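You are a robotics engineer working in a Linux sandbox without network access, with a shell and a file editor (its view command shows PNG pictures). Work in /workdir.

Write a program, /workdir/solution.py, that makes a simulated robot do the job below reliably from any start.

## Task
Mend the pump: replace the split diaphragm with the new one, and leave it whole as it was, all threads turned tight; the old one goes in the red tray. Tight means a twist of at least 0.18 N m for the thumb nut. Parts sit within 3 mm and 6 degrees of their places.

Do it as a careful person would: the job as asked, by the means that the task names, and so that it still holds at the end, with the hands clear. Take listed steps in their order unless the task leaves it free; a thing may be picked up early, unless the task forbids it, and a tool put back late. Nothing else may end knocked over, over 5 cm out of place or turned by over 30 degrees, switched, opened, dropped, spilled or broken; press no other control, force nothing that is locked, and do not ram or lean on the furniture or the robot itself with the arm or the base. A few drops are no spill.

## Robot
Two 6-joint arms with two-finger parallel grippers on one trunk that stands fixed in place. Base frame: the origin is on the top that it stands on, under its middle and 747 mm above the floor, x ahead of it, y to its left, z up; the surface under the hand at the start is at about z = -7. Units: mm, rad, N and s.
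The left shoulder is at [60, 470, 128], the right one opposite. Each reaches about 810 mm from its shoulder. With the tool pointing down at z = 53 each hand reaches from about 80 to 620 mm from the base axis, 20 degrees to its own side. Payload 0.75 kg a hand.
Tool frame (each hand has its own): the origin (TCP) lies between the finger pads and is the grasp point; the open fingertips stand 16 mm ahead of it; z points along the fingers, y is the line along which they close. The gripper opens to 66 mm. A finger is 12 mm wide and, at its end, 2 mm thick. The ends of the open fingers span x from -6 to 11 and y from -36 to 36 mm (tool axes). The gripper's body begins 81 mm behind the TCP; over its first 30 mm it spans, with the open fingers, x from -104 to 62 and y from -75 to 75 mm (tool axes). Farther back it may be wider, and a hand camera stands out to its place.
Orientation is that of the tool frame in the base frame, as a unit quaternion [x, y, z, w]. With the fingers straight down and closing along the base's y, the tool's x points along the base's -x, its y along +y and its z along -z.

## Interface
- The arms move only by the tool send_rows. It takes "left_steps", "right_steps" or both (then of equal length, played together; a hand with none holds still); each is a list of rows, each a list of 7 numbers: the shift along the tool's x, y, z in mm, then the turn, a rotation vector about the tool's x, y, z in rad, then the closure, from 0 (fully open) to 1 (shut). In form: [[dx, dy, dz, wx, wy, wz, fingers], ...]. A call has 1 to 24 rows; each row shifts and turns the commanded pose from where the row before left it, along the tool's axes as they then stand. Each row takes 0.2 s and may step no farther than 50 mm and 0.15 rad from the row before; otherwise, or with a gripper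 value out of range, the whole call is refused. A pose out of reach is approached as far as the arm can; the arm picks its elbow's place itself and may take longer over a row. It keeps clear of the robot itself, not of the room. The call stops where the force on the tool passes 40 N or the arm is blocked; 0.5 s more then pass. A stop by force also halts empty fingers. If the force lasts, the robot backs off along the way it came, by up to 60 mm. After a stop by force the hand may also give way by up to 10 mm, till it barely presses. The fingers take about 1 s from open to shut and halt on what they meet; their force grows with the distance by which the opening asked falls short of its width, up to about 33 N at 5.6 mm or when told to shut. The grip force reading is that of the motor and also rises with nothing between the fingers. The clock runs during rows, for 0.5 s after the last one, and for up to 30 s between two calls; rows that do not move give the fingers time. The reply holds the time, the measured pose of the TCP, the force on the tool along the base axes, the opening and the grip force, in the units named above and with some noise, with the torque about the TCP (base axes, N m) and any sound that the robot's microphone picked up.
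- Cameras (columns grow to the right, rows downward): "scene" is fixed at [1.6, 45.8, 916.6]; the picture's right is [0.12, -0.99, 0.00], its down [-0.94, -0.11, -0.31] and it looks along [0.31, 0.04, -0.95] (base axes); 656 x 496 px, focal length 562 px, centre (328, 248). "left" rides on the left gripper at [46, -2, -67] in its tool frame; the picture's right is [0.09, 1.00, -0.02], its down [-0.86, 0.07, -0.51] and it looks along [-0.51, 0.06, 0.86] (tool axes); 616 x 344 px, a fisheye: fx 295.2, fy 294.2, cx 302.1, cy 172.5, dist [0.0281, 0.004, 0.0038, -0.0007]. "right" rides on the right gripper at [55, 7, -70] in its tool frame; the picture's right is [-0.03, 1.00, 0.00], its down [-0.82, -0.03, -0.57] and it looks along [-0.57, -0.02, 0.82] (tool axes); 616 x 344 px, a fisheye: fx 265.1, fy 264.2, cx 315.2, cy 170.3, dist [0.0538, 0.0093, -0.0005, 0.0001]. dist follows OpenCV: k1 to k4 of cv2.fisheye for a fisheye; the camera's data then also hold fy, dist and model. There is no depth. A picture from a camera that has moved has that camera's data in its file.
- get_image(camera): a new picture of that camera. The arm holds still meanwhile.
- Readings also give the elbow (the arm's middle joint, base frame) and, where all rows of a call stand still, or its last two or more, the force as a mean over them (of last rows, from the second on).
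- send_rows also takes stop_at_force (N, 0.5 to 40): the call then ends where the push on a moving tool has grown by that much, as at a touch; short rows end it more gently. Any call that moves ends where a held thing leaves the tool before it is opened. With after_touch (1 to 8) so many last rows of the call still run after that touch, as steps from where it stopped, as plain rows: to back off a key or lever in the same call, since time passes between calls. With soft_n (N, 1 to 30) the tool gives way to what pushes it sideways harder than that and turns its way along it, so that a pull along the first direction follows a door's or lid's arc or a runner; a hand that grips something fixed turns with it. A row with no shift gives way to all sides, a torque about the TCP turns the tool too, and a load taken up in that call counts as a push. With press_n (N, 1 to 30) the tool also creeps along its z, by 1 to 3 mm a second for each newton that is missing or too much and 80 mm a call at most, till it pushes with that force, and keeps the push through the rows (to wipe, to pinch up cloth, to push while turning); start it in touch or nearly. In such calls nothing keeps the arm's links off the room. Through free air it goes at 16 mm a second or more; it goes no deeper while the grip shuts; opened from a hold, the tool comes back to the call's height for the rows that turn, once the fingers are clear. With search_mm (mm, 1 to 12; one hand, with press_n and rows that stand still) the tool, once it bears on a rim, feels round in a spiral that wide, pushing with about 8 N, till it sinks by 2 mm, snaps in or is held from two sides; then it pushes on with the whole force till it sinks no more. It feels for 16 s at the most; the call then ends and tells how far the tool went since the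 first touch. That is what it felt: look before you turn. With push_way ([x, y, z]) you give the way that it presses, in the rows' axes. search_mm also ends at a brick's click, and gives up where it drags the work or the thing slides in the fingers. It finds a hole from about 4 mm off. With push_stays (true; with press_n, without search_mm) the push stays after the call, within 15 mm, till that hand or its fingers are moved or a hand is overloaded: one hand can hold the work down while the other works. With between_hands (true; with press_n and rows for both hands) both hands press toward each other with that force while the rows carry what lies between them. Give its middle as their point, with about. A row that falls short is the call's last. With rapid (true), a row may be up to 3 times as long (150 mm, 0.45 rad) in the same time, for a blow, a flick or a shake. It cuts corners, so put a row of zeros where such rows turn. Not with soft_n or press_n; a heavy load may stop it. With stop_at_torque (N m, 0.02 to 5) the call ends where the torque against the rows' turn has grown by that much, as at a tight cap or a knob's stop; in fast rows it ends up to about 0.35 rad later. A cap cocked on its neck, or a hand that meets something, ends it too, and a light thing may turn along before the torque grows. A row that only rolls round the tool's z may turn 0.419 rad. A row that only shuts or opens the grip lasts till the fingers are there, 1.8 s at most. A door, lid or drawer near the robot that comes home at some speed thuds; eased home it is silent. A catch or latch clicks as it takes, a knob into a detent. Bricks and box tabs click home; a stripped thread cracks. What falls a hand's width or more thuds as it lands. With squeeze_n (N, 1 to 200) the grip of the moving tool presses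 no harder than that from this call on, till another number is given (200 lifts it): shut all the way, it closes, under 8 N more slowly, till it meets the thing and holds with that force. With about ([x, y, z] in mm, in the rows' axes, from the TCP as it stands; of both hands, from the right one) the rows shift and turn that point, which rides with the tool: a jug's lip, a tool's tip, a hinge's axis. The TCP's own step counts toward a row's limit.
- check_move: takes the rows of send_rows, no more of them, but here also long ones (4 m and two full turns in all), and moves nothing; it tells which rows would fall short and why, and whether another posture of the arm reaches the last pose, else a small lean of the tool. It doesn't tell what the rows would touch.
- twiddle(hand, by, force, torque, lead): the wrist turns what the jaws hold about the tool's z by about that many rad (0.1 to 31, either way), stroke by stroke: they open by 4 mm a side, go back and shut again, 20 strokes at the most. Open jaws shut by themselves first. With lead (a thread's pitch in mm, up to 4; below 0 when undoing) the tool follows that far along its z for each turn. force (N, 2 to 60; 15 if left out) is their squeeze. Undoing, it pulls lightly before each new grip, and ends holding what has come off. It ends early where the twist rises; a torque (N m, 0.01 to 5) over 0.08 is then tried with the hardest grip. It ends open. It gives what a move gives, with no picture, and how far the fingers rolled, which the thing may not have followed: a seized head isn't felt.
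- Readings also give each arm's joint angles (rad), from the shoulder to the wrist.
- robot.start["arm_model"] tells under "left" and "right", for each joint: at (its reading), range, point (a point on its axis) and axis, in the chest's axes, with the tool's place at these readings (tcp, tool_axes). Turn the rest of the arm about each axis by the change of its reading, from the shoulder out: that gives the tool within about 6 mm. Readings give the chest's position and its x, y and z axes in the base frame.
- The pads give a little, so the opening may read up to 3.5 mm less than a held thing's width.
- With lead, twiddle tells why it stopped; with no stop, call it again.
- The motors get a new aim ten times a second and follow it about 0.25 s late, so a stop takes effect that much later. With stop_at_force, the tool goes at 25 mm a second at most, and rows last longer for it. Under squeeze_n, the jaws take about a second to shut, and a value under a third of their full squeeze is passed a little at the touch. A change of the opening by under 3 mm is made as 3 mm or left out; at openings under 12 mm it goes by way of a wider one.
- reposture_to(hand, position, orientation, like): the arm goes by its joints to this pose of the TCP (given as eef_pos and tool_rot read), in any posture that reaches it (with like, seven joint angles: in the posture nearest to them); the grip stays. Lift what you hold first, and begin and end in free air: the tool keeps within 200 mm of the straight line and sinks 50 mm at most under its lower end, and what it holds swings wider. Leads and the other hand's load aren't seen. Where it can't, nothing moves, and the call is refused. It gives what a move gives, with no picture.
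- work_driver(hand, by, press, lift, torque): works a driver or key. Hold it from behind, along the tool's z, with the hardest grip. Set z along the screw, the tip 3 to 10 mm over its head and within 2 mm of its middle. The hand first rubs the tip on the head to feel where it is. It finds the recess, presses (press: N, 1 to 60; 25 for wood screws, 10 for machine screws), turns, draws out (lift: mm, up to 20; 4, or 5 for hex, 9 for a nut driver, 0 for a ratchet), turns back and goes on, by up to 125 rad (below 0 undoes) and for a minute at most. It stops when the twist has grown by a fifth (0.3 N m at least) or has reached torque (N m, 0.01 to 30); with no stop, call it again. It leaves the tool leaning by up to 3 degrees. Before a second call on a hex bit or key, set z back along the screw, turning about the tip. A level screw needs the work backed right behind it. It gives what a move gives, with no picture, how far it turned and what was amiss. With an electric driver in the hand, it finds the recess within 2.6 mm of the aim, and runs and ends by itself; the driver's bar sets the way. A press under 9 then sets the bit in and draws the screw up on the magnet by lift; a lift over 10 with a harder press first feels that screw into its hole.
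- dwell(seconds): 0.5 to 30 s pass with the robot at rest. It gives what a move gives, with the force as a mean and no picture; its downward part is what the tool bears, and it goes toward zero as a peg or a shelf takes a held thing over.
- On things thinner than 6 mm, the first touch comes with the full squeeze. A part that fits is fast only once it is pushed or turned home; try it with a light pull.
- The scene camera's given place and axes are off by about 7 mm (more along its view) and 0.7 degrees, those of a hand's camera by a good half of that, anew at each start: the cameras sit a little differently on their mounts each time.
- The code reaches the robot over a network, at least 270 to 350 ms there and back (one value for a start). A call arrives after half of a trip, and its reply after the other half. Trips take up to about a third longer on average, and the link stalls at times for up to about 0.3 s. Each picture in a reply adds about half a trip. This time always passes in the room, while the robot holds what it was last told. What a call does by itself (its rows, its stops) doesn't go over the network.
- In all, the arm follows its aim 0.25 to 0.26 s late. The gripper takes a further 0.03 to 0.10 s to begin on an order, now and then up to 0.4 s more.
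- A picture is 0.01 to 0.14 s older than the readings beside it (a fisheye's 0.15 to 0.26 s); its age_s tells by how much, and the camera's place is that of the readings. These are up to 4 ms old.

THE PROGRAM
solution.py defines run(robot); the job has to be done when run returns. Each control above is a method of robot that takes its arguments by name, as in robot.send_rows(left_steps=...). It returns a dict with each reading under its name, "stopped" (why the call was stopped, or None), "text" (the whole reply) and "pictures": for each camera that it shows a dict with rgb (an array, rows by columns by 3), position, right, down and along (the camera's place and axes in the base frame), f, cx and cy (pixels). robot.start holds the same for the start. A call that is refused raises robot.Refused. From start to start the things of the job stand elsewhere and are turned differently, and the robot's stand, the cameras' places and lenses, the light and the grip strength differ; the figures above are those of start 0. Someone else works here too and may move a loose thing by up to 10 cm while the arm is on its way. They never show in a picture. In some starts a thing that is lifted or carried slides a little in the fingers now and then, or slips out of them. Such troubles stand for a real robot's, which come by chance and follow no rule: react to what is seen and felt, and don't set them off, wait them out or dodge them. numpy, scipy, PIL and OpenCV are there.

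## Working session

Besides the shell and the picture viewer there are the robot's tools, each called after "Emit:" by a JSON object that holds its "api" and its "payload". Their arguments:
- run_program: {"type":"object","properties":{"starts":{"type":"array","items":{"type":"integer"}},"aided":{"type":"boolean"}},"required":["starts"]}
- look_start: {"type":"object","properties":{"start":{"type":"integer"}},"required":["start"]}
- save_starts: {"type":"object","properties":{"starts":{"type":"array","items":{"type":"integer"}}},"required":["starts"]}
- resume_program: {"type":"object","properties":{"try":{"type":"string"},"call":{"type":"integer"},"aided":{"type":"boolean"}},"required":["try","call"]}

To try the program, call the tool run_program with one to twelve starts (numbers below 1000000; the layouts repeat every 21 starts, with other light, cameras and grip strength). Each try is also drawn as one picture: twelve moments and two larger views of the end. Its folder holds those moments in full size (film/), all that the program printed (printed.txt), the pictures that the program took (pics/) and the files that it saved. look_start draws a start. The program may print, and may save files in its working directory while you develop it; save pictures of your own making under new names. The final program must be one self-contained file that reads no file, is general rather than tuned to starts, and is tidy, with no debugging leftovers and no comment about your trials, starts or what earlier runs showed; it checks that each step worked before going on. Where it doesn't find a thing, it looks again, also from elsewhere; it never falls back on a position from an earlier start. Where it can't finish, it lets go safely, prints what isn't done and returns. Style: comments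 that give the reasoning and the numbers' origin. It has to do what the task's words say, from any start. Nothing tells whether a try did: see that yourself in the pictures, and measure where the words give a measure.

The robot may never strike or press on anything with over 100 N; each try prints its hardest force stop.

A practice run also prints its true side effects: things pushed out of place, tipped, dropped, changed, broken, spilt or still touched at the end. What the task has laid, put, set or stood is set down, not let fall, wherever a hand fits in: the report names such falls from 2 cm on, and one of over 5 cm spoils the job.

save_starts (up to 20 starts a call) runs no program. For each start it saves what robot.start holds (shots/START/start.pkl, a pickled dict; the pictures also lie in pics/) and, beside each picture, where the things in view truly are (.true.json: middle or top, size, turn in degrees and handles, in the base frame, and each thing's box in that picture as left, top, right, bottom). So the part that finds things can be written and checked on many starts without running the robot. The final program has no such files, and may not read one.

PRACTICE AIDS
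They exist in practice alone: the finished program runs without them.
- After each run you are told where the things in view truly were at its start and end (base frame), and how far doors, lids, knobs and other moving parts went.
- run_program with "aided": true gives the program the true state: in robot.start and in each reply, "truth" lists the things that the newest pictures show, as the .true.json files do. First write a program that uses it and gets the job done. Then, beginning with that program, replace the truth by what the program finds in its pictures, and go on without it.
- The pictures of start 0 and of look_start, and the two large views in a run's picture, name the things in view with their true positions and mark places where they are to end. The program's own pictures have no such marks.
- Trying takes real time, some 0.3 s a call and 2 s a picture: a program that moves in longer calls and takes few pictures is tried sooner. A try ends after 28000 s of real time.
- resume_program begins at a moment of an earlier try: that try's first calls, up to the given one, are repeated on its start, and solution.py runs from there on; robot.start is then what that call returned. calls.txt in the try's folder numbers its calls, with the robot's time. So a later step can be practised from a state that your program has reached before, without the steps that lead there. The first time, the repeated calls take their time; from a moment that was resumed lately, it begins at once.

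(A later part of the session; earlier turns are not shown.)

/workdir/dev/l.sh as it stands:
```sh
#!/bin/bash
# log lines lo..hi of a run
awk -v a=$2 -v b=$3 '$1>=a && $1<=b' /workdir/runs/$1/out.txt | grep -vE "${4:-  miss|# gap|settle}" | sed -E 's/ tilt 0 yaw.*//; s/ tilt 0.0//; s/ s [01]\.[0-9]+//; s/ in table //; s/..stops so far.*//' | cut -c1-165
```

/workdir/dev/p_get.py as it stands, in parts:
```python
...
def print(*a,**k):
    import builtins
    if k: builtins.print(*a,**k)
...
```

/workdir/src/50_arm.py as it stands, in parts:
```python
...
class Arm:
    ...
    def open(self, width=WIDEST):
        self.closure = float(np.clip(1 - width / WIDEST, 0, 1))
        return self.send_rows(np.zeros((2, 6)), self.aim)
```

View /workdir/view/a.jpg

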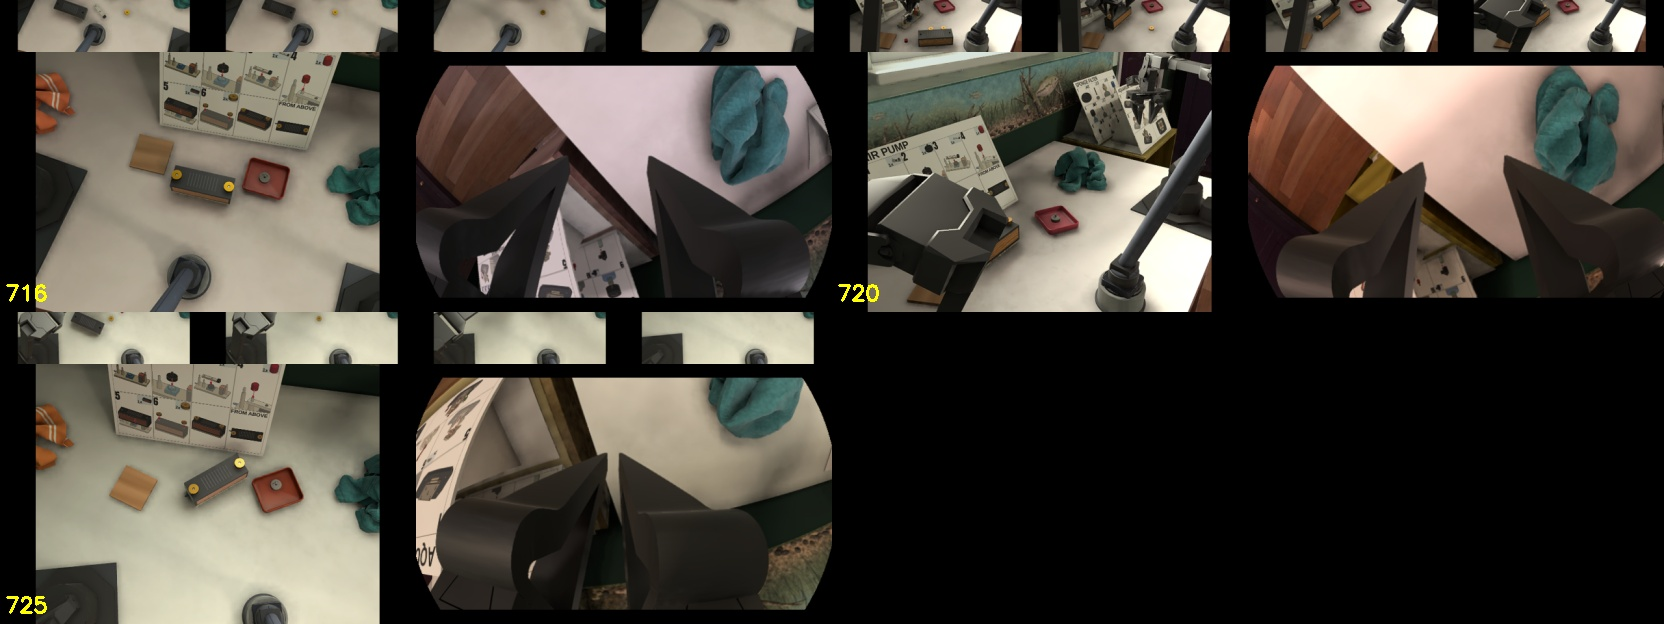

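```bash
cd /workdir && sed -n 1,34p src/70_job.py && sed -n 392,478p src/70_job.py && sed -n 645,760p src/70_job.py
```

```text
# ---------------------------------------------------------------- the job

COARSE = 3
SPOTS = GROUND[::COARSE, ::COARSE]  # where a thing might be set down
FREE = 0.15                        # N m as read: friction in the wrist alone makes up to 0.1
FIRM = 0.24                        # the 0.18 asked, and that friction's usual 0.06
TIGHT = 0.33                       # what is aimed at; the pads slip at about 0.4, which spares the thread
HOVER = 2.5                        # mm over its entry at which a part is lined up
# Where a part is tried next if it does not go in; the narrowest fit forgives 0.6 mm.
PROBES = [(0, 0), *circle(0.9, 5), *circle(1.7, 6)]
# Where the other hand's fingertips can hold the pump down meanwhile, always within its feet: on the
# other nut, the roof, the deck, or the lever where that is borne from below.
HOLDS = {**{name: [(-np.sign(stud) * x, y, ROOF + z)
                   for x, y, z in ((60, 0, 13), (56, 12, 0), (56, -12, 0), (42, 0, 0))]
            for name, stud in STUDS.items()},
         "keeper": [(-21, 0, 42), (0, 0, 42)],
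         "old diaphragm": [(x, y, DECK) for x in (-33, 24) for y in (-12, -5, 5, 12)] + [(43, 0, 48.9)]}


def excess(a, b):
    return np.maximum(a - b, 0)


class Job:
    def __init__(self, robot):
        self.robot, self.world = robot, World()
        self.hands = [Hand(robot, self.world, side) for side in ("left", "right")]
        self.world.add("stand", STAND, "table", np.eye(4), scaled=False)
        self.bare = self.taken_from = None
        self.stubborn = set()                             # parts that have been pulled at once already

    # ------------------------------------------------------------ finding things

                             for turn in (0, -0.22, 0.22) for shift in shifts], [])

    # ------------------------------------------------------------ the nuts

    def strokes(self, hand, name, way):
        """Grips a nut again and again, the wrist wound back; yields the grip and the room to turn."""
        world, gone, unseen = self.world, 0.0, None
        while gone < 2 * np.pi * (THREAD / PITCH + 5):    # five turns to spare
            hand.open(hand.opening_for(name))
            hand.roll(-way * hand.free_roll(-way))
            stroke = hand.free_roll(way)
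            if stroke < 0.7:
                raise Failed(f"there is no room to turn the {name}")
            if unseen is None or unseen > np.pi:
                world.thread(name, world.raised(name) + way * (unseen or 0) / (2 * np.pi) * PITCH, 1.2)
                hand.watch(name)
                world.thread(name, world.raised(name), 0.7)
                unseen = 0.0
            grasp = at(yaw=heading(inv(hand.grip(name)))) @ self.grasps(name)[0]
            hand.settle(world.pose(name) @ grasp, 1.6)
            log("spin", gone, stroke, world.raised(name))  #DEV
            yield hand.take_hold(name, grasp), stroke
            gone, unseen = gone + stroke, unseen + stroke
        raise Failed(f"the {name} does not get to the end of its thread")

    def turn(self, hand, angle, torque):
        """Turns a nut until it resists with some torque; tells whether it did."""
        stopped = hand.roll(angle, speed=0.24, stop_at_torque=torque)["stopped"]
        if stopped:                                       # a stop ends the other hand's push too
            hand.other.press(HOLD_DOWN)
        return bool(stopped)

    def unscrew(self, hand, name):
        """Turns a nut off its thread, and on by the 1.5 mm that its height may be misjudged. Returns the grip."""
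        to_go = None
        for grip, stroke in self.strokes(hand, name, 1):
            raised = self.world.raised(name)
            if to_go is None or raised < THREAD - 2:      # higher up, the picture can't tell if it is off
                to_go = 2 * np.pi * (excess(THREAD, raised) + 1.5) / PITCH
            to_go -= stroke
            if raised < THREAD - 2:
                hand.roll(stroke)
            elif self.turn(hand, stroke, 0.1):            # one that binds at the thread's end is not forced
                return grip
            if to_go < 0:
                return grip

    def tighten(self, hand, name):
        """Runs a nut down and pulls it tight in small steps. Returns the greatest twist."""
        peaks, seated = [], False
        for _, stroke in self.strokes(hand, name, -1):
            if not seated:
                seated = self.turn(hand, -stroke, 0.08) or hand.twist > FREE
                continue
            peak = 0.0
            for _ in range(6):                            # slipping any longer, the nut works out of the pads
                if peak < TIGHT:
                    hand.roll(-0.1, speed=0.05)
                    peak = max(peak, hand.twist)
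            seated = peak > FREE
            if seated:
                peaks.append(peak)
            if peak >= TIGHT or len(peaks) == 4:          # each new grip slips at another twist
                return max(peaks)

    # ------------------------------------------------------------ taking off and putting on

    def fitter(self, name):
        return self.nearest(self.world.seat(name)[:3, 3])

    def take_off(self, name):
        world = self.world
        if name in HOLDS and name in world.on("pump"):
            hand, grasp = self.hold_for(name)
            grip = self.unscrew(hand, name) if name in STUDS else hand.take_hold(name, grasp)
            self.stubborn.add(name)
            hand.lift(name, grip)
            self.end_hold(hand.other)
            if name != "old diaphragm":
                hand.set_down(self.parking(name, {hand, self.fitter(name)}))
        elif world.distance(world.points(name), set(world.all_of("pump")) - {name}).min() < 25:
            # It sits loose in the pump, or has fallen where it is in the way.
            if not self.park(name, self.fitter(name)) and name in world.on("pump"):
                raise Failed(f"no hand can get at the {name}")

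    def look_inside(self):
        """Only with the cover off does it show which end of the pump is which."""
            world.loosen("pump", shift=1.5, turn=0.015)
            if not snapped and not -2 < proud < 1.5:
                raise Failed(f"the {name} does not snap home")

    def screw_on(self, name):
        world = self.world
        if name not in world.on("pump"):
            hand, _ = self.bring(name)
            world.thread(name, THREAD, 1.0)
            self.let_go(hand, name)
        hand, _ = self.hold_for(name)                     # or the nut would take the light pump round
        twist = self.tighten(hand, name)
        hand.open(hand.opening_for(name))
        hand.back_off()
        world.thread(name, 0.5, 1.5)
        hand.watch(name)
        self.end_hold(hand.other)
        log("tight", twist, world.raised(name))  #DEV
        if twist < FIRM or world.raised(name) > 2:
            raise Failed(f"the {name} does not come tight")

    # ------------------------------------------------------------ the whole

    def steps(self):
        return [("find the things", self.survey),
                ("get both hands to the pump", self.get_ready),
                *((f"take the {name} off", partial(self.take_off, name)) for name in (*STUDS, "cover")),
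                ("look into the pump", self.look_inside),
                *((f"take the {name} out", partial(self.take_off, name))
                  for name in ("keeper", "lever", "old diaphragm")),
                ("put the old diaphragm in the tray", partial(self.throw_out, "old diaphragm")),
                ("fit the new diaphragm", partial(self.snap_on, "new diaphragm")),
                ("fit the lever", partial(self.slide_on, "lever")),
                ("fit the keeper", partial(self.snap_on, "keeper")),
                ("fit the cover", partial(self.slide_on, "cover")),
                *((f"screw the {name} tight", partial(self.screw_on, name)) for name in STUDS),
                ("put the pump back", self.put_back)]

    def free_hands(self):
        """After a mishap: lets go of what is fast, sets down what is loose, and draws back."""
        for hand in sorted(self.hands, key=lambda hand: hand.pressing):
            if hand.load:
                hand.draw_clear()
            elif not hand.is_resting:
                if hand.closure == 1 and hand.width > EMPTY:
                    hand.open(hand.width + PLAY)
                hand.back_off(60)
        for hand in sorted(self.hands, key=lambda hand: bool(hand.load)):
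            if hand.load:                                 # not just here, in case something lies below
                self.bare &= np.linalg.norm(GROUND - hand.pose[:2, 3], axis=2) > 30
                hand.set_down(self.parking(hand.load, [hand]))

    def attempt(self, step):
        """Does a step, starting it afresh after each mishap. Returns what stopped it, if anything."""
        troubles = []
        for hand in self.hands:
            hand.mishaps = ()
        while len(troubles) < 8 and all(troubles.count(trouble) < 5 for trouble in troubles):
            try:
                if troubles:
                    self.free_hands()
                self.find_lost()
                step()
                return None
            except (Failed, self.robot.Refused) as error:
                log("FAILED", error)  #DEV
                troubles.append(str(error))
                self.world.loosen("pump", shift=2.5, turn=0.02)
                if "nowhere" not in troubles[-1]:         # the step's part may be anywhere now
                    self.world.lost.update(getattr(step, "args", ()))
                for hand in self.hands:
                    hand.mishaps += (hand.q,)
        return troubles[-1]

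    def work(self, steps):
        for i, (title, step) in enumerate(steps):
            log("step", self, title)  #DEV
            trouble = self.attempt(step)
            if trouble:
                print(f"Could not {title}: {trouble}.")
                print("Not done:", "; ".join(title for title, _ in steps[i:]))
                self.attempt(self.free_hands)
                break
        else:
            print("The pump is mended, both nuts are tight, and the old diaphragm is in the tray.")
        for hand in self.hands:
            self.attempt(hand.rest)


def run(robot):
    job = Job(robot)
    job.work(job.steps())
```

```bash
cd /workdir && sed -n 116,177p src/40_world.py && sed -n 251,265p src/40_world.py && sed -n 333,343p src/40_world.py && sed -n 147,266p src/60_hand.py
```

```text
    def _fit(self, picture, get_edges, get_transform, need, rounds):
        """One filter update from edges; kept only if the share `need` of them was found."""
        prior, active = self.x, np.flatnonzero(self.doubt.diagonal() > 0)
        root = np.zeros((len(prior), len(active)))
        root[active] = np.linalg.cholesky(self.doubt[np.ix_(active, active)] + 1e-14 * np.eye(len(active)))
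        white, share = None, 0.0
        for _ in range(rounds):
            edges, around, T = get_edges(), self.x, get_transform()
            if edges["known"].sum() < 10:
                share = np.nan
                break
            X, points = carry(T, edges["point"]), np.c_[edges["point"], np.ones(len(edges["uv"]))]
            lens = np.stack([picture.project(X + step) - edges["uv"] for step in 0.01 * np.eye(3)], -1) * 100
            change = np.zeros((3, 4, len(prior)))
            for i in active:
                self.x = around + 1e-5 * (np.arange(len(prior)) == i)
                change[..., i] = (get_transform() - T)[:3] * 1e5
            flow = lens @ np.einsum("ijk,nj->nik", change @ root, points)
            _, strength, modes = np.linalg.svd(flow.reshape(-1, len(active)), full_matrices=False)
            modes = modes[:7][strength[:7] > 1e-3].T     # a pose and a size: seven ways to move
            flow = flow @ modes
            start = None if white is None else modes.T @ white
            if start is not None:
                edges["uv"] = edges["uv"] - flow @ start
            u, left = align(picture, edges, flow, start)
            white = modes @ u
            self.x = prior + root @ white
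            share = share_found(picture, edges, edges["uv"] + flow @ u)
            picture.fits.pop() if start is not None else 0  #DEV
            o_, w_, _ = find_edges(picture, edges, edges["uv"] + flow @ u, 2, 0.8); picture.fits.append(dict(edges, uv=edges["uv"] + flow @ u, sup=w_ / (1 + (o_ / 0.9) ** 2) ** 2, u=u))  #DEV
            if np.abs(flow @ (u if start is None else u - start)).max() < 2.5:
                break
        if not share >= need:
            self.x = prior
        else:
            gain = root @ modes
            self.doubt = self.doubt - gain @ (np.eye(len(u)) - left) @ gain.T
        return share

    def see(self, picture, name, need=0.5):
        """Updates what is known from one thing's edges; returns the share of them found."""
        names = list(self.things)

        def edges():
            scene = [self.in_view(picture, other) for other in names]
            return visible_edges(picture, scene, names.index(name), self.hidden_by_arms(picture))

        def transform():
            _, T, size = self.in_view(picture, name)
            return T * [size, size, size, 1]

        plain = 0.67 if name == "old diaphragm" else 1.0     # it is nearly the table's grey
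        share = self._fit(picture, edges, transform, need * plain, 3) / plain
        log("see", picture, name, share)  #DEV
        return share

    def see_whole(self, picture, name):
        """As see, but a closed pump is seen by its nuts and then its cover, whose vents look all alike."""
        outside = [part for part in (*STUDS, "cover") if part in self.on(name)]
        shares = np.array([self.see(picture, part, 0.6 if part in STUDS else 0.5) for part in outside or [name]])
        return 0.0 if np.isnan(shares).all() else np.nanmean(shares)

    def seat(self, name):
        return self.pose("pump") @ at(*np.multiply(PARTS[name].seat, self.size))

    def in_pump(self, name):
        """Where a part's foot is in the pump, at size 1."""
        return (inv(self.pose("pump")) @ self.pose(name))[:3, 3] / self.size

    def raised(self, name):
        """How far a nut stands above the cover."""
        return self.in_pump(name)[2] - ROOF

    def thread(self, name, raised, lift):
        """Takes a nut to be on its stud, so far raised, give or take lift. Loose, it rides on the thread."""
        self.put(name, "pump", at(STUDS[name], 0, ROOF + np.clip(raised, 0, THREAD + PITCH)), shift=0.3, lift=lift)

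    def has_stayed_down(self, picture, name):
        """Whether the pump stands as before now that a part is lifted. It is so light that a part
        that is not free takes it along, by 7 mm or more at that part's seat."""
        before, height = self.remember(), self.seat(name)[2, 3]
        self.loosen("pump", shift=2, lift=5, tilt=0.05, turn=0.02)
        self.see_whole(picture, "pump")
        risen = self.seat(name)[2, 3] - height
        self.recall(before)
        return risen < 4 and self.see_whole(picture, "pump") > 0.45

    def resting(self, name, R):
    def watch(self, name):
        """Looks at a thing, or at the pump if it is part of that; fails if it has been moved."""
        name = "pump" if name in self.world.on("pump") else name
        picture, was = self.look(), self.world.pose(name)
        if self.load:
            self.check_load(picture)
        # Close up, few of the pump's edges may show; where it has gone, under 0.3 of them seem to.
        if not (self.world.recognise(picture, name) or name == "pump" and self.world.see_whole(picture, name) > 0.4):
            self.world.lost.add(name)
            raise Failed(f"the {name} is not where it was")
        change = inv(was) @ self.world.pose(name)
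        if np.hypot(*change[:2, 3]) > 20 or np.linalg.norm(rotvec(change[:3, :3])) > 0.2:
            raise Failed(f"the {name} has moved")
        return picture

    def grip(self, name):
        return inv(self.pose) @ self.world.pose(name)

    def opening_for(self, name):
        return min(WIDEST, self.world.handle(name)[0] + PLAY)

    def reach_for(self, name, grasp, width, within=1.4):
        """Comes in along the fingers to a pose given in a thing's frame, looking on the way."""
        def target(back):
            return self.drawn_back(self.world.pose(name) @ grasp, back)

        self.open(width)
        self.go(target(70))
        self.watch(name)
        self.move(target(22), step=12)
        self.watch(name)
        self.move(target(0), step=6)
        self.settle(target(0), within)

    def pinch(self, name):
        self.open(0)
        if name in self.world.on("pump"):
            self.world.loosen("pump", shift=1.5, turn=0.015)
        give = np.inf if "diaphragm" in name else 5       # rubber squashes; the pads give by up to 3.5 mm
        if self.width < EMPTY or not -give < self.width - self.world.handle(name)[0] < 3:
            self.world.lost |= {name} - set(self.world.on("pump"))
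            raise Failed(f"the fingers have missed the {name}")

    def take_hold(self, name, grasp):
        """Shuts on a part, and tells how it will sit in the hand: the pads centre and square it."""
        grip, planned = self.grip(name), inv(grasp)[:3, :3]
        if PARTS[name].is_round:                          # its y may as well be the line of the fingers
            spin = rot([0, 0, np.arctan2(-grasp[0, 1], grasp[1, 1])])
            grip[:3, :3], planned = grip[:3, :3] @ spin, planned @ spin
        self.pinch(name)
        grip[1, 3] = inv(grasp)[1, 3]
        return frame(rot(rotvec(grip[:3, :3] @ planned.T) * [0, 1, 0]) @ planned, grip[:3, 3])

    def lift(self, name, grip):
        """Draws what the fingers hold straight up, off its pins or its seat."""
        world, start, before, in_pump = self.world, self.pose, self.world.remember(), name in self.world.on("pump")
        self.heard = self.other.heard = ""

        def popped():
            return "pop" in self.heard + self.other.heard

        # The soft joints make 0.6 N of each mm, and a push fit may take 25 N.
        for pull in (25,) if not in_pump else (14, 26, 38, 50) if name in PUSH_FITS else (16,):
            if pull > 25 and not popped():
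                self.other.press(HOLD_DOWN + pull / 5)
            self.move(self.within_reach(at(z=pull) @ start), step=3, learn=0)
            if self.pose[2, 3] - start[2, 3] > 9:
                break
        is_free, slid = self.pose[2, 3] - start[2, 3] > 7 and self.width > EMPTY, 0.0
        if is_free:
            world.put(name, self.side, grip, shift=(1, 0.3), lift=0.5, tilt=0.01,
                      turn=0.02 * (not PARTS[name].is_round))
            picture = self.look()
            self.check_load(picture)
            # What has slid toward the tips is taken afresh, unless it would not find its pins again.
            slid = (self.grip(name) - grip)[2, 3]
            is_free = slid < 4 or in_pump and world.in_pump(name)[2] > PARTS[name].entry
            if in_pump and is_free:
                world.loosen("pump", shift=1.5, turn=0.015)
                is_free = popped() or name == "cover" or world.has_stayed_down(picture, name)
        if not is_free:
            world.recall(before)
            if self.width > EMPTY:
                self.move(at(z=max(slid, 0)) @ start, step=3, learn=0)
            raise Failed(f"the {name} does not come up with the fingers")
        world.lost.discard(name)
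        self.draw_clear()

    def draw_clear(self):
        """Rises with the load until that is above the table, and above the pump if it is over that."""
        foot = self.world.in_pump(self.load)
        over_pump = self.load != "pump" and abs(foot[0]) < 100 and abs(foot[1]) < 50
        height = self.world.table + (STUD_TOP * self.world.size + MARGIN if over_pump else 25)
        rise = height - self.world.pose(self.load)[2, 3]
        if rise > 0:
            self.move(self.within_reach(at(z=rise) @ self.pose), step=8)

    def check_load(self, picture):
        """Sees where the load is in the fingers: as before, slid down between the pads, or pushed askew.
        One picture can't tell these well apart, so the plainest that fits is taken."""
        world, name = self.world, self.load
        world.loosen(name, shift=(0.15, 0.03), lift=0.1)
        before = world.remember()
        best, kept = world.see_whole(picture, name), world.remember()
        for shift, lift, tilt in ((0.4, 4, 0.02), (3, 3, 0.12)):
            if best < 0.85:
                world.recall(before)
                world.loosen(name, shift=(shift, 0.1), lift=lift, tilt=(0, tilt))
                share = world.see_whole(picture, name)
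                if share > max(best + 0.12, 0.6):
                    best, kept = share, world.remember()
        world.recall(kept)

    def back_off(self, distance=45):
        if self.pressing:
            self.press(0)
        if self.width < EMPTY:                            # shut pads can nip what they have pressed on
            self.open(5)
        self.move(self.drawn_back(self.pose, distance), step=10)
```

```bash
cd /workdir && cat dev/plat.py && python3 dev/plat.py 073 | cut -c1-220 && grep -n "THREAD\|PITCH" src/*.py | head -30
```

```text
exec(open('/workdir/dev/lib2.py').read())
import re
rows=[]
for r in sys.argv[1:]:
  for d in sorted(glob.glob(f'/workdir/runs/{r}_*')):
    run=os.path.basename(d); txt=open(d+'/out.txt').read()
    try: w=ck(run,4).world
    except Exception: continue
    o=[]
    for i in (2,3):
        t=txt.split(f'## STEP {i} ')[1].split('## STEP')[0].split('FAILED')[0]
        S=np.array([[float(x) for x in m] for m in re.findall(r'# spin ([-\d.]+) ([-\d.]+) ([-\d.]+)',t)])
        if len(S): o.append(f'{S[0,2]:.1f}->{np.median(S[-3:,2]):.1f} ({(S[-1,0]+S[-1,1])/6.28:.1f})')
    rows.append((round(w.size,3),run[-3:],' '.join(o)))
print(' | '.join(f'{a} {b} {c}' for a,b,c in sorted(rows)))
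0.934 722 0.0->6.7 (7.9) 0.5->7.0 (7.5) | 0.937 714 0.9->6.8 (7.1) 1.4->6.6 (6.3) | 0.941 717 0.0->4.9 (8.2) 1.1->5.9 (7.4) | 0.944 724 0.2->5.7 (7.9) 0.0->5.5 (8.4) | 0.947 721 0.0->5.7 (8.1) 0.6->5.7 (7.9) | 0.96 720 0
src/30_parts.py:6:PITCH, THREAD = 1.0, 6.2           # of the studs: rise per turn, and the length that a nut engages
src/40_world.py:264:        self.put(name, "pump", at(STUDS[name], 0, ROOF + np.clip(raised, 0, THREAD + PITCH)), shift=0.3, lift=lift)
src/70_job.py:399:        while gone < 2 * np.pi * (THREAD / PITCH + 5):    # five turns to spare
src/70_job.py:406:                world.thread(name, world.raised(name) + way * (unseen or 0) / (2 * np.pi) * PITCH, 1.2)
src/70_job.py:429:            if to_go is None or raised < THREAD - 2:      # higher up, the picture can't tell if it is off
src/70_job.py:430:                to_go = 2 * np.pi * (excess(THREAD, raised) + 1.5) / PITCH
src/70_job.py:432:            if raised < THREAD - 2:
src/70_job.py:653:            world.thread(name, THREAD, 1.0)
```

```bash
cd /workdir && python3 dev/plat.py 073 067 066 | tr '|' '\n' && for s in 715 716; do echo == $s; grep -E "^# spin|FAILED|## STEP [234] " runs/073_start$s/out.txt | awk '/STEP 4/{exit} {printf "%s | ", $0}' | cut -c1-2600; echo; done
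```

```text
0.923 708 1.6->5.2 (6.8) 0.2->5.6 (7.2) 
 0.934 659 0.0->6.8 (7.9) 0.3->5.9 (6.9) 
 0.934 701 0.0->6.3 (7.4) 0.6->6.7 (6.9) 
 0.934 722 0.0->6.7 (7.9) 0.5->7.0 (7.5) 
 0.935 698 0.4->6.4 (7.4) 
 0.935 719 0.0->5.6 (8.8) 0.1->6.2 (8.0) 
 0.936 693 0.7->6.9 (7.4) 2.4->6.4 (4.6) 
 0.937 693 0.6->6.8 (7.9) 2.0->6.9 (5.6) 
 0.937 714 0.9->6.8 (7.1) 1.4->6.6 (6.3) 
 0.941 696 0.0->5.0 (7.9) 1.1->5.7 (6.1) 
 0.941 717 0.0->4.9 (8.2) 1.1->5.9 (7.4) 
 0.942 700 0.1->5.8 (8.4) 0.6->5.6 (7.0) 
 0.942 703 0.1->5.5 (6.9) 0.0->4.8 (8.4) 
 0.944 724 0.2->5.7 (7.9) 0.0->5.5 (8.4) 
 0.947 721 0.0->5.7 (8.1) 0.6->5.7 (7.9) 
 0.959 699 0.0->6.2 (7.9) 0.0->6.5 (6.8) 
 0.96 720 0.1->6.5 (7.9) 0.0->6.7 (7.9) 
 0.979 715 0.0->4.5 (8.5) 0.6->4.2 (11.4) 
 0.98 694 1.1->6.0 (6.5) 1.1->5.3 (5.8) 
 0.981 706 1.3->5.7 (7.0) 0.0->5.6 (8.7) 
 0.989 716 0.7->4.0 (11.4) 0.0->4.9 (7.6) 
 0.992 695 0.3->5.2 (7.2) 0.2->5.0 (7.9) 
 1.003 712 -0.0->5.8 (8.4) 0.5->5.5 (7.9) 
 1.003 713 0.1->6.1 (7.9) 0.0->6.5 (7.9) 
 1.008 704 0.0->5.0 (8.7) 0.2->5.6 (7.9) 
 1.008 725 0.1->5.6 (7.9) 0.6->6.1 (7.5) 
 1.019 707 1.3->4.8 (7.1) 1.9->5.5 (6.4) 
 1.029 709 0.3->5.4 (7.9) -0.0->4.5 (8.8) 
 1.039 710 0.0->5.1 (8.8) 0.8->5.4 (7.9) 
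 1.057 697 0.2->6.3 (7.5) 1.7->6.2 (6.1) 
 1.057 718 0.5->6.6 (7.6) 1.7->6.0 (6.1) 
 1.063 711 0.1->6.0 (7.9) 0.1->6.0 (7.9) 
 1.063 726 0.1->5.7 (8.3) 0.4->5.1 (8.0) 
 1.064 705 0.0->5.8 (8.3) 0.7->5.6 (7.6) 
 1.066 702 0.0->5.0 (7.9) 0.3->4.8 (7.0) 
 1.067 723 0.0->5.1 (8.6) 0.2->4.7 (7.9)
== 715
205 ## STEP 2 take the near nut off t 551.1 cpu 146 | 331 ## STEP 3 take the far nut off t 833.0 cpu 156 | 467 # FAILED the far nut does not get to the end of its thread | 525 # FAILED the far nut does not come up with the fingers | 567 # FAILED the far nut does not come up with the fingers | 626 # FAILED the far nut does not come up with the fingers | 665 # FAILED the far nut does not come up with the fingers | 

== 716
52 ## STEP 2 take the near nut off t 137.1 cpu 40 | 182 # FAILED the near nut does not get to the end of its thread | 254 ## STEP 3 take the far nut off t 604.7 cpu 62 | 
```

```bash
cd /workdir && cat > dev/spin.py <<'EOF'
import sys,re,numpy as np
for run in sys.argv[1:]:
    txt=open(f'/workdir/runs/{run}/out.txt').read()
    for i in (2,3):
        try: t=txt.split(f'## STEP {i} ')[1].split('## STEP')[0]
        except Exception: continue
        print(run,i,' // '.join(' '.join(f'{float(a)/6.28:.1f}:{float(c):.1f}' for a,b,c in re.findall(r'# spin ([-\d.]+) ([-\d.]+) ([-\d.]+)',p)) for p in t.split('FAILED')))
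EOF
python3 dev/spin.py 073_start715 073_start716 073_start722 073_start723 073_start717 073_start714
```

```text
073_start715 2 0.0:0.0 0.6:0.4 1.2:1.0 1.9:1.4 2.5:2.2 3.1:2.7 3.7:3.5 4.4:4.0 4.9:4.6 5.4:4.6 5.9:4.6 6.4:4.4 6.9:4.5 7.4:4.5 7.9:4.4
073_start715 3 0.0:0.6 0.6:1.2 1.3:1.9 1.9:2.5 2.5:3.0 3.2:3.8 3.8:4.1 4.5:4.1 5.1:4.1 5.7:4.1 6.4:4.3 7.0:4.4 7.6:4.2 8.3:4.0 8.9:4.1 9.6:4.3 10.2:4.2 10.8:4.2 // 0.0:4.4 0.9:4.5 1.8:4.4 2.6:4.6 // 0.0:4.4 // 0.0:4.2 0.9:4.4 1.8:4.2 2.6:4.5 3.5:4.5 // 0.0:4.3 // 0.0:4.2
073_start716 2 0.0:0.7 0.5:0.7 1.0:0.8 1.4:0.8 1.9:1.4 2.4:1.4 2.9:2.3 3.3:2.3 3.8:3.4 4.3:3.4 4.8:4.2 5.2:4.2 5.7:4.2 6.2:4.2 6.7:4.2 7.1:4.2 7.6:4.4 8.1:4.4 8.6:4.0 9.1:4.0 9.5:3.9 10.0:3.9 10.5:4.0 11.0:4.0 // 0.0:4.5 0.9:5.0 1.8:5.1 2.6:5.1
073_start716 3 0.0:0.0 0.5:0.5 1.1:1.3 1.6:2.0 2.2:2.5 2.7:3.0 3.2:3.6 3.8:4.1 4.3:4.7 4.9:4.8 5.4:4.8 6.0:4.9 6.5:4.9 7.0:4.9
073_start722 2 0.0:0.0 0.6:0.7 1.1:1.3 1.7:1.8 2.2:2.1 2.8:2.7 3.3:3.3 3.9:3.9 4.5:4.5 5.0:5.0 5.6:5.7 6.1:6.3 6.7:6.7 7.3:7.0
073_start722 3 0.0:0.5 0.6:1.2 1.1:1.6 1.7:2.2 2.3:2.8 2.9:3.3 3.4:4.0 4.0:4.5 4.6:5.1 5.2:5.8 5.7:6.3 6.3:7.0 6.9:7.0
073_start723 2 0.0:0.0 0.4:0.0 0.9:0.6 1.3:0.6 1.7:1.6 2.2:1.6 2.6:2.5 3.0:2.5 3.5:3.2 3.9:3.2 4.3:4.0 4.7:4.0 5.2:4.7 5.6:4.7 6.0:5.2 6.5:5.2 6.9:5.0 7.3:5.0 7.8:5.1 8.2:5.1
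073_start723 3 0.0:0.2 0.9:1.2 1.8:2.2 2.6:3.1 3.5:3.9 4.4:4.5 5.3:4.5 6.1:4.7 7.0:4.8
073_start717 2 0.0:0.0 0.7:0.5 1.4:1.1 2.1:1.8 2.7:2.4 3.4:3.1 4.1:3.8 4.8:4.5 5.5:4.7 6.2:5.0 6.8:4.7 7.5:4.9
073_start717 3 0.0:1.1 0.5:1.1 1.0:2.2 1.5:2.2 2.0:3.2 2.5:3.2 3.0:4.2 3.5:4.2 3.9:5.1 4.4:5.1 4.9:6.0 5.4:6.0 5.9:5.9 6.4:5.9 6.9:5.8
073_start714 2 0.0:0.9 0.3:0.9 0.7:1.6 1.0:1.6 1.3:2.3 1.6:2.3 1.9:2.9 2.3:2.9 2.6:3.7 2.9:3.7 3.2:4.3 3.6:4.3 3.9:4.9 4.2:4.9 4.5:5.6 4.9:5.6 5.2:6.2 5.5:6.2 5.8:6.7 6.1:6.7 6.4:6.8 6.8:6.8
073_start714 3 0.0:1.4 0.5:2.0 1.1:2.7 1.6:3.2 2.1:3.9 2.6:4.4 3.2:4.9 3.7:5.5 4.2:6.0 4.7:6.6 5.3:7.0 5.8:6.6
```

```bash
cd /workdir && for r in "519 525" "560 567" "621 626" "658 665" "698 705"; do bash dev/l.sh 073_start715 $r | cut -c1-210; echo; done; grep -c "does not come up" runs/06[4-7]_*/out.txt runs/073_*/out.txt | grep -v ":0"
```

```text
519 1277.6s r roll<strokes 14 [252.4  49.3  78.3] F [2.  5.9 2.3] Mz 0.01 w 40.7 hold 21.6  
520    see far nut 0.92 |u| 1.1 at [252.7  49.7  59.3] yaw -15.1 in pump [68.   0.  65.2] 
520    see cover 0.75 |u| 3.2 at [189.1  66.7   7.2] yaw -15.1 in pump [ 0.  0. 12.] 
520 # spin 16.4 5.4 4.56
521 1280.1s r open<pinch 2 [252.4  49.3  78.4] F [-1.5 -1.5  0.1] Mz 0.01 w 23.0 hold 21.4  
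522 1285.6s r roll<turn 23 [252.6  49.6  78.5] F [3.1 7.6 5.6] Mz -0.01 w 23.0 hold 21.3  
523 1288.2s r move<lift 8 [252.7  50.   94.5] F [ 5.7 17.4  1.8] Mz -0.05 w 23.0 hold 21.2  
524    see far nut 0.98 |u| 0.8 at [252.4  50.1  74.4] yaw -135.3 tilt 0.2 in right [-0.1  0.2 19.4] 
524    see cover 0.86 |u| 3.4 at [181.6  66.   12.3] yaw -14.9 tilt 6.0 in pump [ 0. -0. 12.] 
525 1291.5s r move<lift 8 [252.1  49.9  82.9] F [2.  4.8 1.1] Mz -0.06 w 23.0 hold 21.7  
525 # FAILED the far nut does not come up with the fingers

560    see far nut 0.95 |u| 5.0 at [253.5  49.8  59.5] yaw -15.3 in pump [67.  -0.1 65.3] 
560    see cover 0.79 |u| 1.4 at [190.2  67.1   7.4] yaw -15.3 in pump [ 0.  0. 12.] 
562 # spin 0.0 5.5 4.44
563 1383.8s r open<pinch 2 [252.6  50.5  78.2] F [-2.5 -6.6  0.6] Mz -0.04 w 23.4 hold 19.4  
564 1385.1s r roll<turn 23 [252.5  50.8  78.2] F [2.6 7.1 1.4] Mz 0.03 w 23.0 hold 1.4 stopped in row 2 (right hand): the torque grew by the amount asked; the comman
565 1387.0s l press<turn 5 [126.2  94.   67.3] F [-1.4 -1.2 22.2] Mz 0.19 w 0.0   
566 1389.5s r move<lift 8 [249.2  48.4  84.6] F [ -9.4 -20.6 -13.7] Mz 0.03 w 23.0 hold 23.6  
567 1391.5s r move<lift 5 [252.9  48.5  79.1] F [ 2.7  4.2 -1.2] Mz 0.02 w 22.7 hold 17.7  
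567 # FAILED the far nut does not come up with the fingers

621    see far nut 0.96 |u| 1.2 at [252.1  47.6  59.7] yaw -14.1 in pump [68.   0.  65.1] 
621    see cover 0.76 |u| 3.3 at [188.3  63.7   7.7] yaw -14.1 in pump [ 0.  0. 12.] 
621 # spin 22.0 5.5 4.53
622 1527.3s r open<pinch 2 [252.2  47.4  80.3] F [0.9 2.8 1.6] Mz -0.01 w 22.7 hold 19.4  
623 1532.8s r roll<turn 23 [252.5  47.   81.3] F [-3.6 -8.8  0.3] Mz -0.01 w 22.7 hold 18.6  
624 1535.4s r move<lift 8 [253.5  47.3  95.2] F [-1.6 -5.9 -2.8] Mz 0.02 w 22.7 hold 19.2  
625    see far nut 1.00 |u| 0.9 at [253.   47.5  74.4] yaw -134.2 tilt 0.7 in right [-0.5  0.2 20.6] 
625    see cover 0.72 |u| 2.5 at [185.1  61.1  11.4] yaw -14.1 tilt 5.1 in pump [ 0. -0. 12.] 
626 1538.4s r move<lift 7 [252.7  46.8  80.3] F [-3.5 -7.5 -2.3] Mz 0.01 w 22.7 hold 19.5  
626 # FAILED the far nut does not come up with the fingers

658 1620.4s r roll<strokes 12 [253.4  45.6  78.8] F [1.1 4.5 2.2] Mz 0.0 w 38.9 hold 19.1  
659    see far nut 0.92 |u| 5.1 at [252.8  46.7  60. ] yaw -14.7 in pump [67.  -0.  65.2] 
659    see cover 0.81 |u| 1.5 at [189.3  63.3   7.9] yaw -14.7 in pump [ 0.  0. 12.] 
659 # spin 0.0 5.5 4.26
660 1622.8s r open<pinch 2 [252.   46.2  78.7] F [-1.  -4.6  0.5] Mz 0.0 w 23.4 hold 18.8  
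661 1624.2s r roll<turn 23 [251.7  47.1  78.9] F [2.8 7.5 0.9] Mz -0.01 w 23.0 hold 0.8 stopped in row 3 (right hand): the torque grew by the amount asked; the comma
662 1626.1s l press<turn 5 [125.7  89.8  67.6] F [-1.3 -4.1 21.2] Mz 0.19 w 0.0   
663 1628.6s r move<lift 8 [244.8  48.2  96.4] F [ -5.2  -5.4 -10.8] Mz -0.03 w 23.4 hold 23.5  
664    see far nut 0.58 |u| 1.2 at [244.2  48.5  77.3] yaw -76.1 tilt 0.6 in right [ 0.5 -0.  19.1] 
664    see far nut 0.56 |u| 1.0 at [244.2  48.5  77.3] yaw -76.1 tilt 0.6 in right [ 0.5 -0.  19.1] 
664    see far nut 0.61 |u| 0.7 at [244.6  46.8  76.9] yaw -76.1 tilt 1.2 in right [-1.3 -0.1 19.5] 
664    see cover 0.85 |u| 3.0 at [188.9  60.8  15.9] yaw -15.1 tilt 6.6 in pump [ 0.  0. 12.] 
665 1632.3s r move<lift 9 [253.7  45.3  80.5] F [ -5.  -16.5  -4.4] Mz 0.04 w 22.7 hold 16.1  
665 # FAILED the far nut does not come up with the fingers

699 # spin 0.0 5.5 4.21
700 1715.1s r open<pinch 2 [253.5  43.8  80.7] F [ -5.8 -15.5  -0.3] Mz 0.03 w 23.0 hold 19.1  
701 1716.5s r roll<turn 23 [253.4  44.1  80.7] F [3.2 7.  2.5] Mz 0.02 w 23.0 hold 1.5 stopped in row 3 (right hand): the torque grew by the amount asked; the comman
702 1718.4s l press<turn 5 [124.2  87.2  68. ] F [-1.1 -5.3 19.4] Mz -0.07 w 0.0   
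703 1721.0s r move<lift 8 [247.4  43.9  93.1] F [ -9.5 -14.6 -16.3] Mz 0.0 w 23.0 hold 23.3  
704    see far nut 0.75 |u| 1.3 at [251.9  44.   75.5] yaw -76.9 tilt 0.2 in right [-0.7  0.1 20.5] 
704    see far nut 0.80 |u| 1.7 at [252.   43.5  74.8] yaw -76.9 tilt 0.2 in right [-1.2  0.  21.2] 
704    see far nut 0.96 |u| 1.1 at [252.1  42.8  74.1] yaw -76.9 tilt 1.8 in right [-1.9  0.  21.8] 
704    see cover 0.89 |u| 1.0 at [189.2  59.5   8.8] yaw -15.9 tilt 0.5 in pump [-0.  0. 12.] 
704    see cover 0.87 |u| 2.1 at [189.3  59.9   8. ] yaw -15.9 in pump [ 0.  0. 12.] 
705 1723.5s r move<draw_clear 3 [253.9  45.6 104.5] F [ 1.5  4.6 -2.1] Mz -0.01 w 23.0 hold 16.5  

runs/073_start715/out.txt:4
```

```bash
cd /workdir && cat dev/lib2.py && sed -n 1,200p src/50_arm.py
```

```text
import sys,glob; sys.path.insert(0,'/workdir/dev')
from mont import mont
for f in sorted(glob.glob('/workdir/src/*.py'))+['/workdir/dev/hooks.py']: exec(compile(open(f).read(),f,'exec'))
np.set_printoptions(precision=2,suppress=True,linewidth=200)
SHOW=set()
def log(k,*a):
    if k in SHOW: print('  #',k,*[round(float(x),2) if isinstance(x,(float,np.floating)) else x for x in a if not isinstance(x,Picture)])
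def load(f):
    out=[]; f=open(f,'rb')
    while True:
        try: out.append(pickle.load(f))
        except Exception: return out
def views(run,lo=0,hi=1e9,which='after'):
    d=glob.glob(f'/workdir/runs/{run}*')[0] if not os.path.exists(f'/workdir/runs/{run}') else f'/workdir/runs/{run}'; out={}; p=None
    L=load(d+'/log.pkl'); files=iter(sorted((f for f in glob.glob(d+'/pics/*.png') if not os.path.basename(f).startswith('000_')),key=lambda f:int(os.path.basename(f).split('_')[0]))[-sum(x[0]=='get_image' for x in L):])
    for n,kw,r in L:
        if n=='get_image':
            c=kw['camera']; p=None; file=next(files); assert file.endswith(c+'.png')
            if lo<=r['n']<=hi:
                r['pictures'][c]['rgb']=cv2.imread(file)[...,::-1]
                p=out[r['n']]=Picture(r,c); p.truth=r.get('truth'); p.n=r['n']; p.fits=[]
        elif n=='note' and p is not None:
            for k in ('before','after'):
                if k in kw: setattr(p,k,kw[k])
    for p in out.values():
        p.w=world_from(getattr(p,which,p.before))
        p.joints={k:a.q for k,a in p.w.arms.items()}
    return out
def draw(p,w=None,names=None):
    w=w or p.w; p.fits=[]; N=list(w.things); sc=[w.in_view(p,n) for n in N]
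    for n in names or [n for n in N if n not in('stand','leaflet')]:
        try: e=visible_edges(p,sc,N.index(n),w.hidden_by_arms(p)); p.fits.append(dict(e,sup=np.ones(len(e['uv']))))
        except Exception: pass
    return overlay(p)
def ck(run,i):
    n,i,d,v=pickle.load(open(f'/workdir/runs/{run}/ck_{i}.pkl','rb')); job=Job.__new__(Job); vars(job).update(v); job.world=world_from(d); job.hands=list(job.world.arms.values()); return job
def things(w):
    for n in w.things: T=w.pose(n); print(' ',n,w.things[n].parent,T[:3,3].round(1),np.degrees(heading(T)).round())
# ---------------------------------------------------------------- the arms

JOINTS = [0, 1, 3, 4, 5, 6]        # the third of the seven readings is a fixed joint
# Half of the band within which friction holds each joint while its aim moves. This and the
# stiffness are measured by comparing the joints' readings with their aims, free and under load.
STICK = np.array([0.0025, 0.001, 0.007, 0.0025, 0.004, 0.0025])
SHOULDER = np.eye(6)[1]
STIFFNESS = np.array([43, 265, 227, 78, 37, 10.4])      # N m per rad
RUN_UP = np.array([-0.012, -0.02, -0.025, 0, 0, -0.025])   # each about twice that joint's jump
MIDDLING = np.array([0, 0.2, 1.7, 0, 1.27, 0])              # fingers down, 44 cm out
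WIDEST = 66.0
EMPTY = 0.5                        # shut fingers read 0; on a squashed rubber stem, about 1.5


def pointing(yaw, lean=0.0):
    """Tool axes for fingers down and the camera looking along yaw; lean swings the tips that way."""
    return rot([0, 0, yaw]) @ rot([0, -lean, 0]) @ np.diag([-1.0, 1.0, -1.0])


def leaning(way, lean, roll):
    """Tool axes with the tips swung toward the heading `way`, then rolled about themselves."""
    return pointing(way, lean) @ rot([0, 0, -roll])


def gaps_between(some, others):
    """The least gap between each of some sets of balls and each of the others."""
    flat = others.reshape(-1, 4)
    return np.array([((cdist(balls[:, :3], flat[:, :3]) - balls[:, 3:]).min(0) - flat[:, 3])
                     .reshape(len(others), -1).min(1) for balls in some])


class Arm:
    """One arm. Poses are true ones: the readings corrected by the world's calibration."""

    def __init__(self, robot, world, side):
        self.robot, self.world, self.side = robot, world, side
        start, model = robot.start, robot.start["arm_model"][side]
        chest = np.array(start["chest position"])
        self.zero, self.limits = np.array(model["at"])[JOINTS], np.array(model["range"])[JOINTS]
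        self.pivots, self.axes = np.array(model["point"])[JOINTS] + chest, unit(np.array(model["axis"])[JOINTS])
        spins = [np.cross(np.eye(3), axis) for axis in self.axes]
        self.twists = np.array([np.pad(np.c_[K, -K @ p], ((0, 1), (0, 0))) for K, p in zip(spins, self.pivots)])
        self.home = frame(Rotation.from_matrix(np.transpose(model["tool_axes"])).as_matrix(),
                          np.array(model["tcp"]) + chest)
        self.rolling = np.eye(6)[5] * np.sign(self.axes[5, 2])
        self.take(start)
        self.stated_mount = inv(self.read) @ Picture(start, side).read
        self.closure, self.heard, self._correction = 0.0, "", (None, None)
        self.forget_aim()
        world.arms[side] = self
        # The readings err by an offset in each joint, larger in the wrist, and a shift of the foot.
        world.reset(side + " joints", [0.012, 0.012, 0.012, 0.04, 0.04, 0.045, 5, 5, 4])
        world.reset(side + " mount", [4, 4, 5, 0.005, 0.005, 0.005])
        self.shake()

    @property
    def other(self):
        return self.world.arms["right" if self.side == "left" else "left"]

    @property
    def load(self):
        return next(iter(self.world.on(self.side)), None)

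    def shake(self):
        """What the calibration leaves unexplained is new after every move."""
        self.world.reset(self.side + " play", [0.25, 0.25, 0.3, 0.002, 0.002, 0.002])

    def take(self, reply):
        side = self.side
        self.read = frame(Rotation.from_quat(reply[side + "_tool_rot"]).as_matrix(), reply[side + "_eef_pos"])
        coarse = np.array(reply[side + "_joint angles"])[JOINTS]
        # The position is read more finely than the joints, so it sharpens their angles.
        T, J = self.chain(coarse)
        self.q = coarse + J[:3].T @ np.linalg.solve(J[:3] @ J[:3].T + 3e3 * np.eye(3), self.read[:3, 3] - T[:3, 3])
        self.width = reply[side + "_grip_width"]
        self.force = np.array(reply[side + "_contact_force"])  #DEV
        self.twist = reply[side + "_wrist_torque"][2]

    def chain(self, q):
        """The tool's pose and Jacobian at joint angles q, or at each of a stack of them."""
        angle = (q - self.zero)[..., None, None]
        turns = np.eye(4) + np.sin(angle) * self.twists + (1 - np.cos(angle)) * (self.twists @ self.twists)
        for i in range(1, 6):
            turns[..., i, :, :] = turns[..., i - 1, :, :] @ turns[..., i, :, :]
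        T = turns[..., 5, :, :] @ self.home
        axes, pivots = (np.einsum("...ijk,ik->...ij", turns[..., :3, :3], v) for v in (self.axes, self.pivots))
        levers = T[..., None, :3, 3] - pivots - turns[..., :3, 3]
        return T, np.concatenate([np.cross(axes, levers), axes], -1).swapaxes(-1, -2)

    def true_chain(self, q):
        errors = self.world[self.side + " joints"]
        T, J = self.chain(q + errors[:6])
        return at(*errors[6:]) @ T, J

    def corrected(self, q, read):
        """Where the tool truly is when the joints read q and the tool's pose reads `read`."""
        key = self.world[self.side + " joints"].tobytes() + q.tobytes()
        if self._correction[0] != key:
            self._correction = key, self.true_chain(q)[0] @ inv(self.chain(q)[0])
        return self._correction[1] @ read @ from_six(self.world[self.side + " play"])

    @property
    def pose(self):
        return self.corrected(self.q, self.read)

    @property
    def mount(self):
        return self.stated_mount @ from_six(self.world[self.side + " mount"])

    def balls(self, q, width=None):
        """The hand and forearm at a stack of joint readings, as balls in the base frame."""
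        T, J = self.true_chain(np.atleast_2d(q))
        finger = FINGER_BALLS + [0, (self.width if width is None else width) / 2, 0, 0]
        hand = np.vstack([finger, finger * [1, -1, 1, 1], [*carry(self.stated_mount, [0, 0, -10]), 15], BODY_BALLS])
        places = carry(T, hand[:, :3])
        to_elbow = J[:, None, 3:, 3] * np.sign(self.axes[3] @ (self.pivots[2] - self.pivots[4]))
        places = np.hstack([places, places[:, -1:] + FOREARM[:, :1] * to_elbow])
        return np.dstack([places, np.broadcast_to(np.r_[hand[:, 3], FOREARM[:, 1]], places.shape[:2])])

    def whole(self, q):
        """The arm's balls with the upper arm's, which rises to a corner 6 cm behind the elbow."""
        balls = self.balls(q)[0]
        return np.vstack([balls, np.linspace([*self.pivots[1], 40], 2.4 * balls[-1] - 1.4 * balls[-2], 10)])

    def solve(self, poses, near=None, planning=False):
        """The joint readings at which the tool truly is at each pose, and which are in reach. Plans
        keep some reach to spare, for a closer look will shift them."""
        errors = self.world[self.side + " joints"]
        poses = at(*-errors[6:]) @ np.reshape(poses, (-1, 4, 4))
        if near is None:                                  # a middling posture, swung round to the pose
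            near = np.tile(MIDDLING, (len(poses), 1))
            near[:, 0] = self.bearing(poses[:, :3, 3]) * np.sign(self.axes[0, 2])
            rest = self.chain(near)[0].swapaxes(1, 2)[:, :2, :3] @ poses[:, :3, :2]
            near[:, 5] = np.arctan2(rest[:, 0, 1] - rest[:, 1, 0], rest[:, 0, 0] + rest[:, 1, 1]) * self.rolling[5]
        q = np.atleast_2d(near) + errors[:6]
        for _ in range(14):
            now, J = self.chain(q)
            miss = np.c_[(poses - now)[:, :3, 3], np.cross(now[:, :3, :3], poses[:, :3, :3], axis=1).sum(2) / 2]
            step = np.linalg.solve(J + 1e-9 * np.eye(6), miss[..., None])[..., 0]
            longest = np.abs(step).max(1)
            q = q + step / np.maximum(1, longest / 0.4)[:, None]
            if longest.max() < 1e-4:
                break
        q = wrap(q - errors[:6])
        # A nearly straight elbow or wrist makes the arm hard to aim, so those are kept bent.
        low = np.maximum(self.limits[:, 0], [-np.pi, -np.pi, 0.43, -1.42, 0.18, -np.pi])
        high = np.minimum(self.limits[:, 1], [np.pi, np.pi, np.pi, 1.42, np.pi, np.pi])
        margin = np.array([0.07, 0.07, 0.12, 0.12, 0.12, 0.25]) if planning else 0.02
        fits = np.all((q > low + margin) & (q < high - margin), 1) & (longest < 1e-3)
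        # The robot lets the gripper's rail come no nearer to the shoulder, as check_move tells.
        rail = carry(poses, BODY_BALLS[:12, :3])
        return q, fits & np.all((self.radius(rail) > 131 + 6 * planning) | (rail[..., 2] > 220), 1)

    def joints_for(self, T, near=None):
        q, ok = self.solve(T, near)
        if not ok[0]:
            raise Failed("a pose is out of reach")
        return q[0]

    def bearing(self, point):
        """The heading from the shoulder to a point."""
        return np.arctan2(point[..., 1] - self.pivots[0, 1], point[..., 0] - self.pivots[0, 0])

    def radius(self, point):
        """How far out from the shoulder a point is."""
        return np.linalg.norm(point[..., :2] - self.pivots[0, :2], axis=-1)

    def look(self):
        picture = self.world.photograph(self.robot, self.side)
        self.read = picture.read @ inv(self.stated_mount)
        return picture

    def slack(self, q):
        """Half of the band within which friction holds each joint; the shoulder's grows with reach."""
        return STICK + 4e-5 * self.radius(self.chain(q)[0][:3, 3]) * SHOULDER

    def lead(self, q, edge):
        """How far the aims must be ahead of q; edge is where in its band each joint is (-1 to 1)."""
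        return self.bias + (edge - SHOULDER) * self.slack(q)

    def forget_aim(self):
        """The robot has set the commanded pose to the measured one."""
        self.aim, self.bias, self.pressing = self.q.copy(), 0.01 * SHOULDER, False
        self.edge = SHOULDER - self.bias / self.slack(self.q)

    def send(self, aims, **options):
        """Plays joint aims, one row for each, or more where a row can't be that long."""
        rows, last = [], self.chain(self.aim)[0]
        for aim in aims:
            T = self.chain(aim)[0]
            step = to_six(inv(last) @ T)
            n = int(max(np.linalg.norm(step[:3]) / 49, np.linalg.norm(step[3:]) / 0.148)) + 1
            rows += [np.r_[rot(step[3:] * i / n).T @ step[:3], step[3:]] / n for i in range(n)]
            last = T
        return self.send_rows(rows, aims[-1], **options)

    def send_rows(self, rows, aim, **options):
        """Plays rows. A stop that was not asked for, or the loss of the load, fails the step."""
        for i in range(0, len(rows), 24):
            steps = {self.side + "_steps": [np.r_[row, self.closure].round(6).tolist() for row in rows[i:i + 24]]}
```

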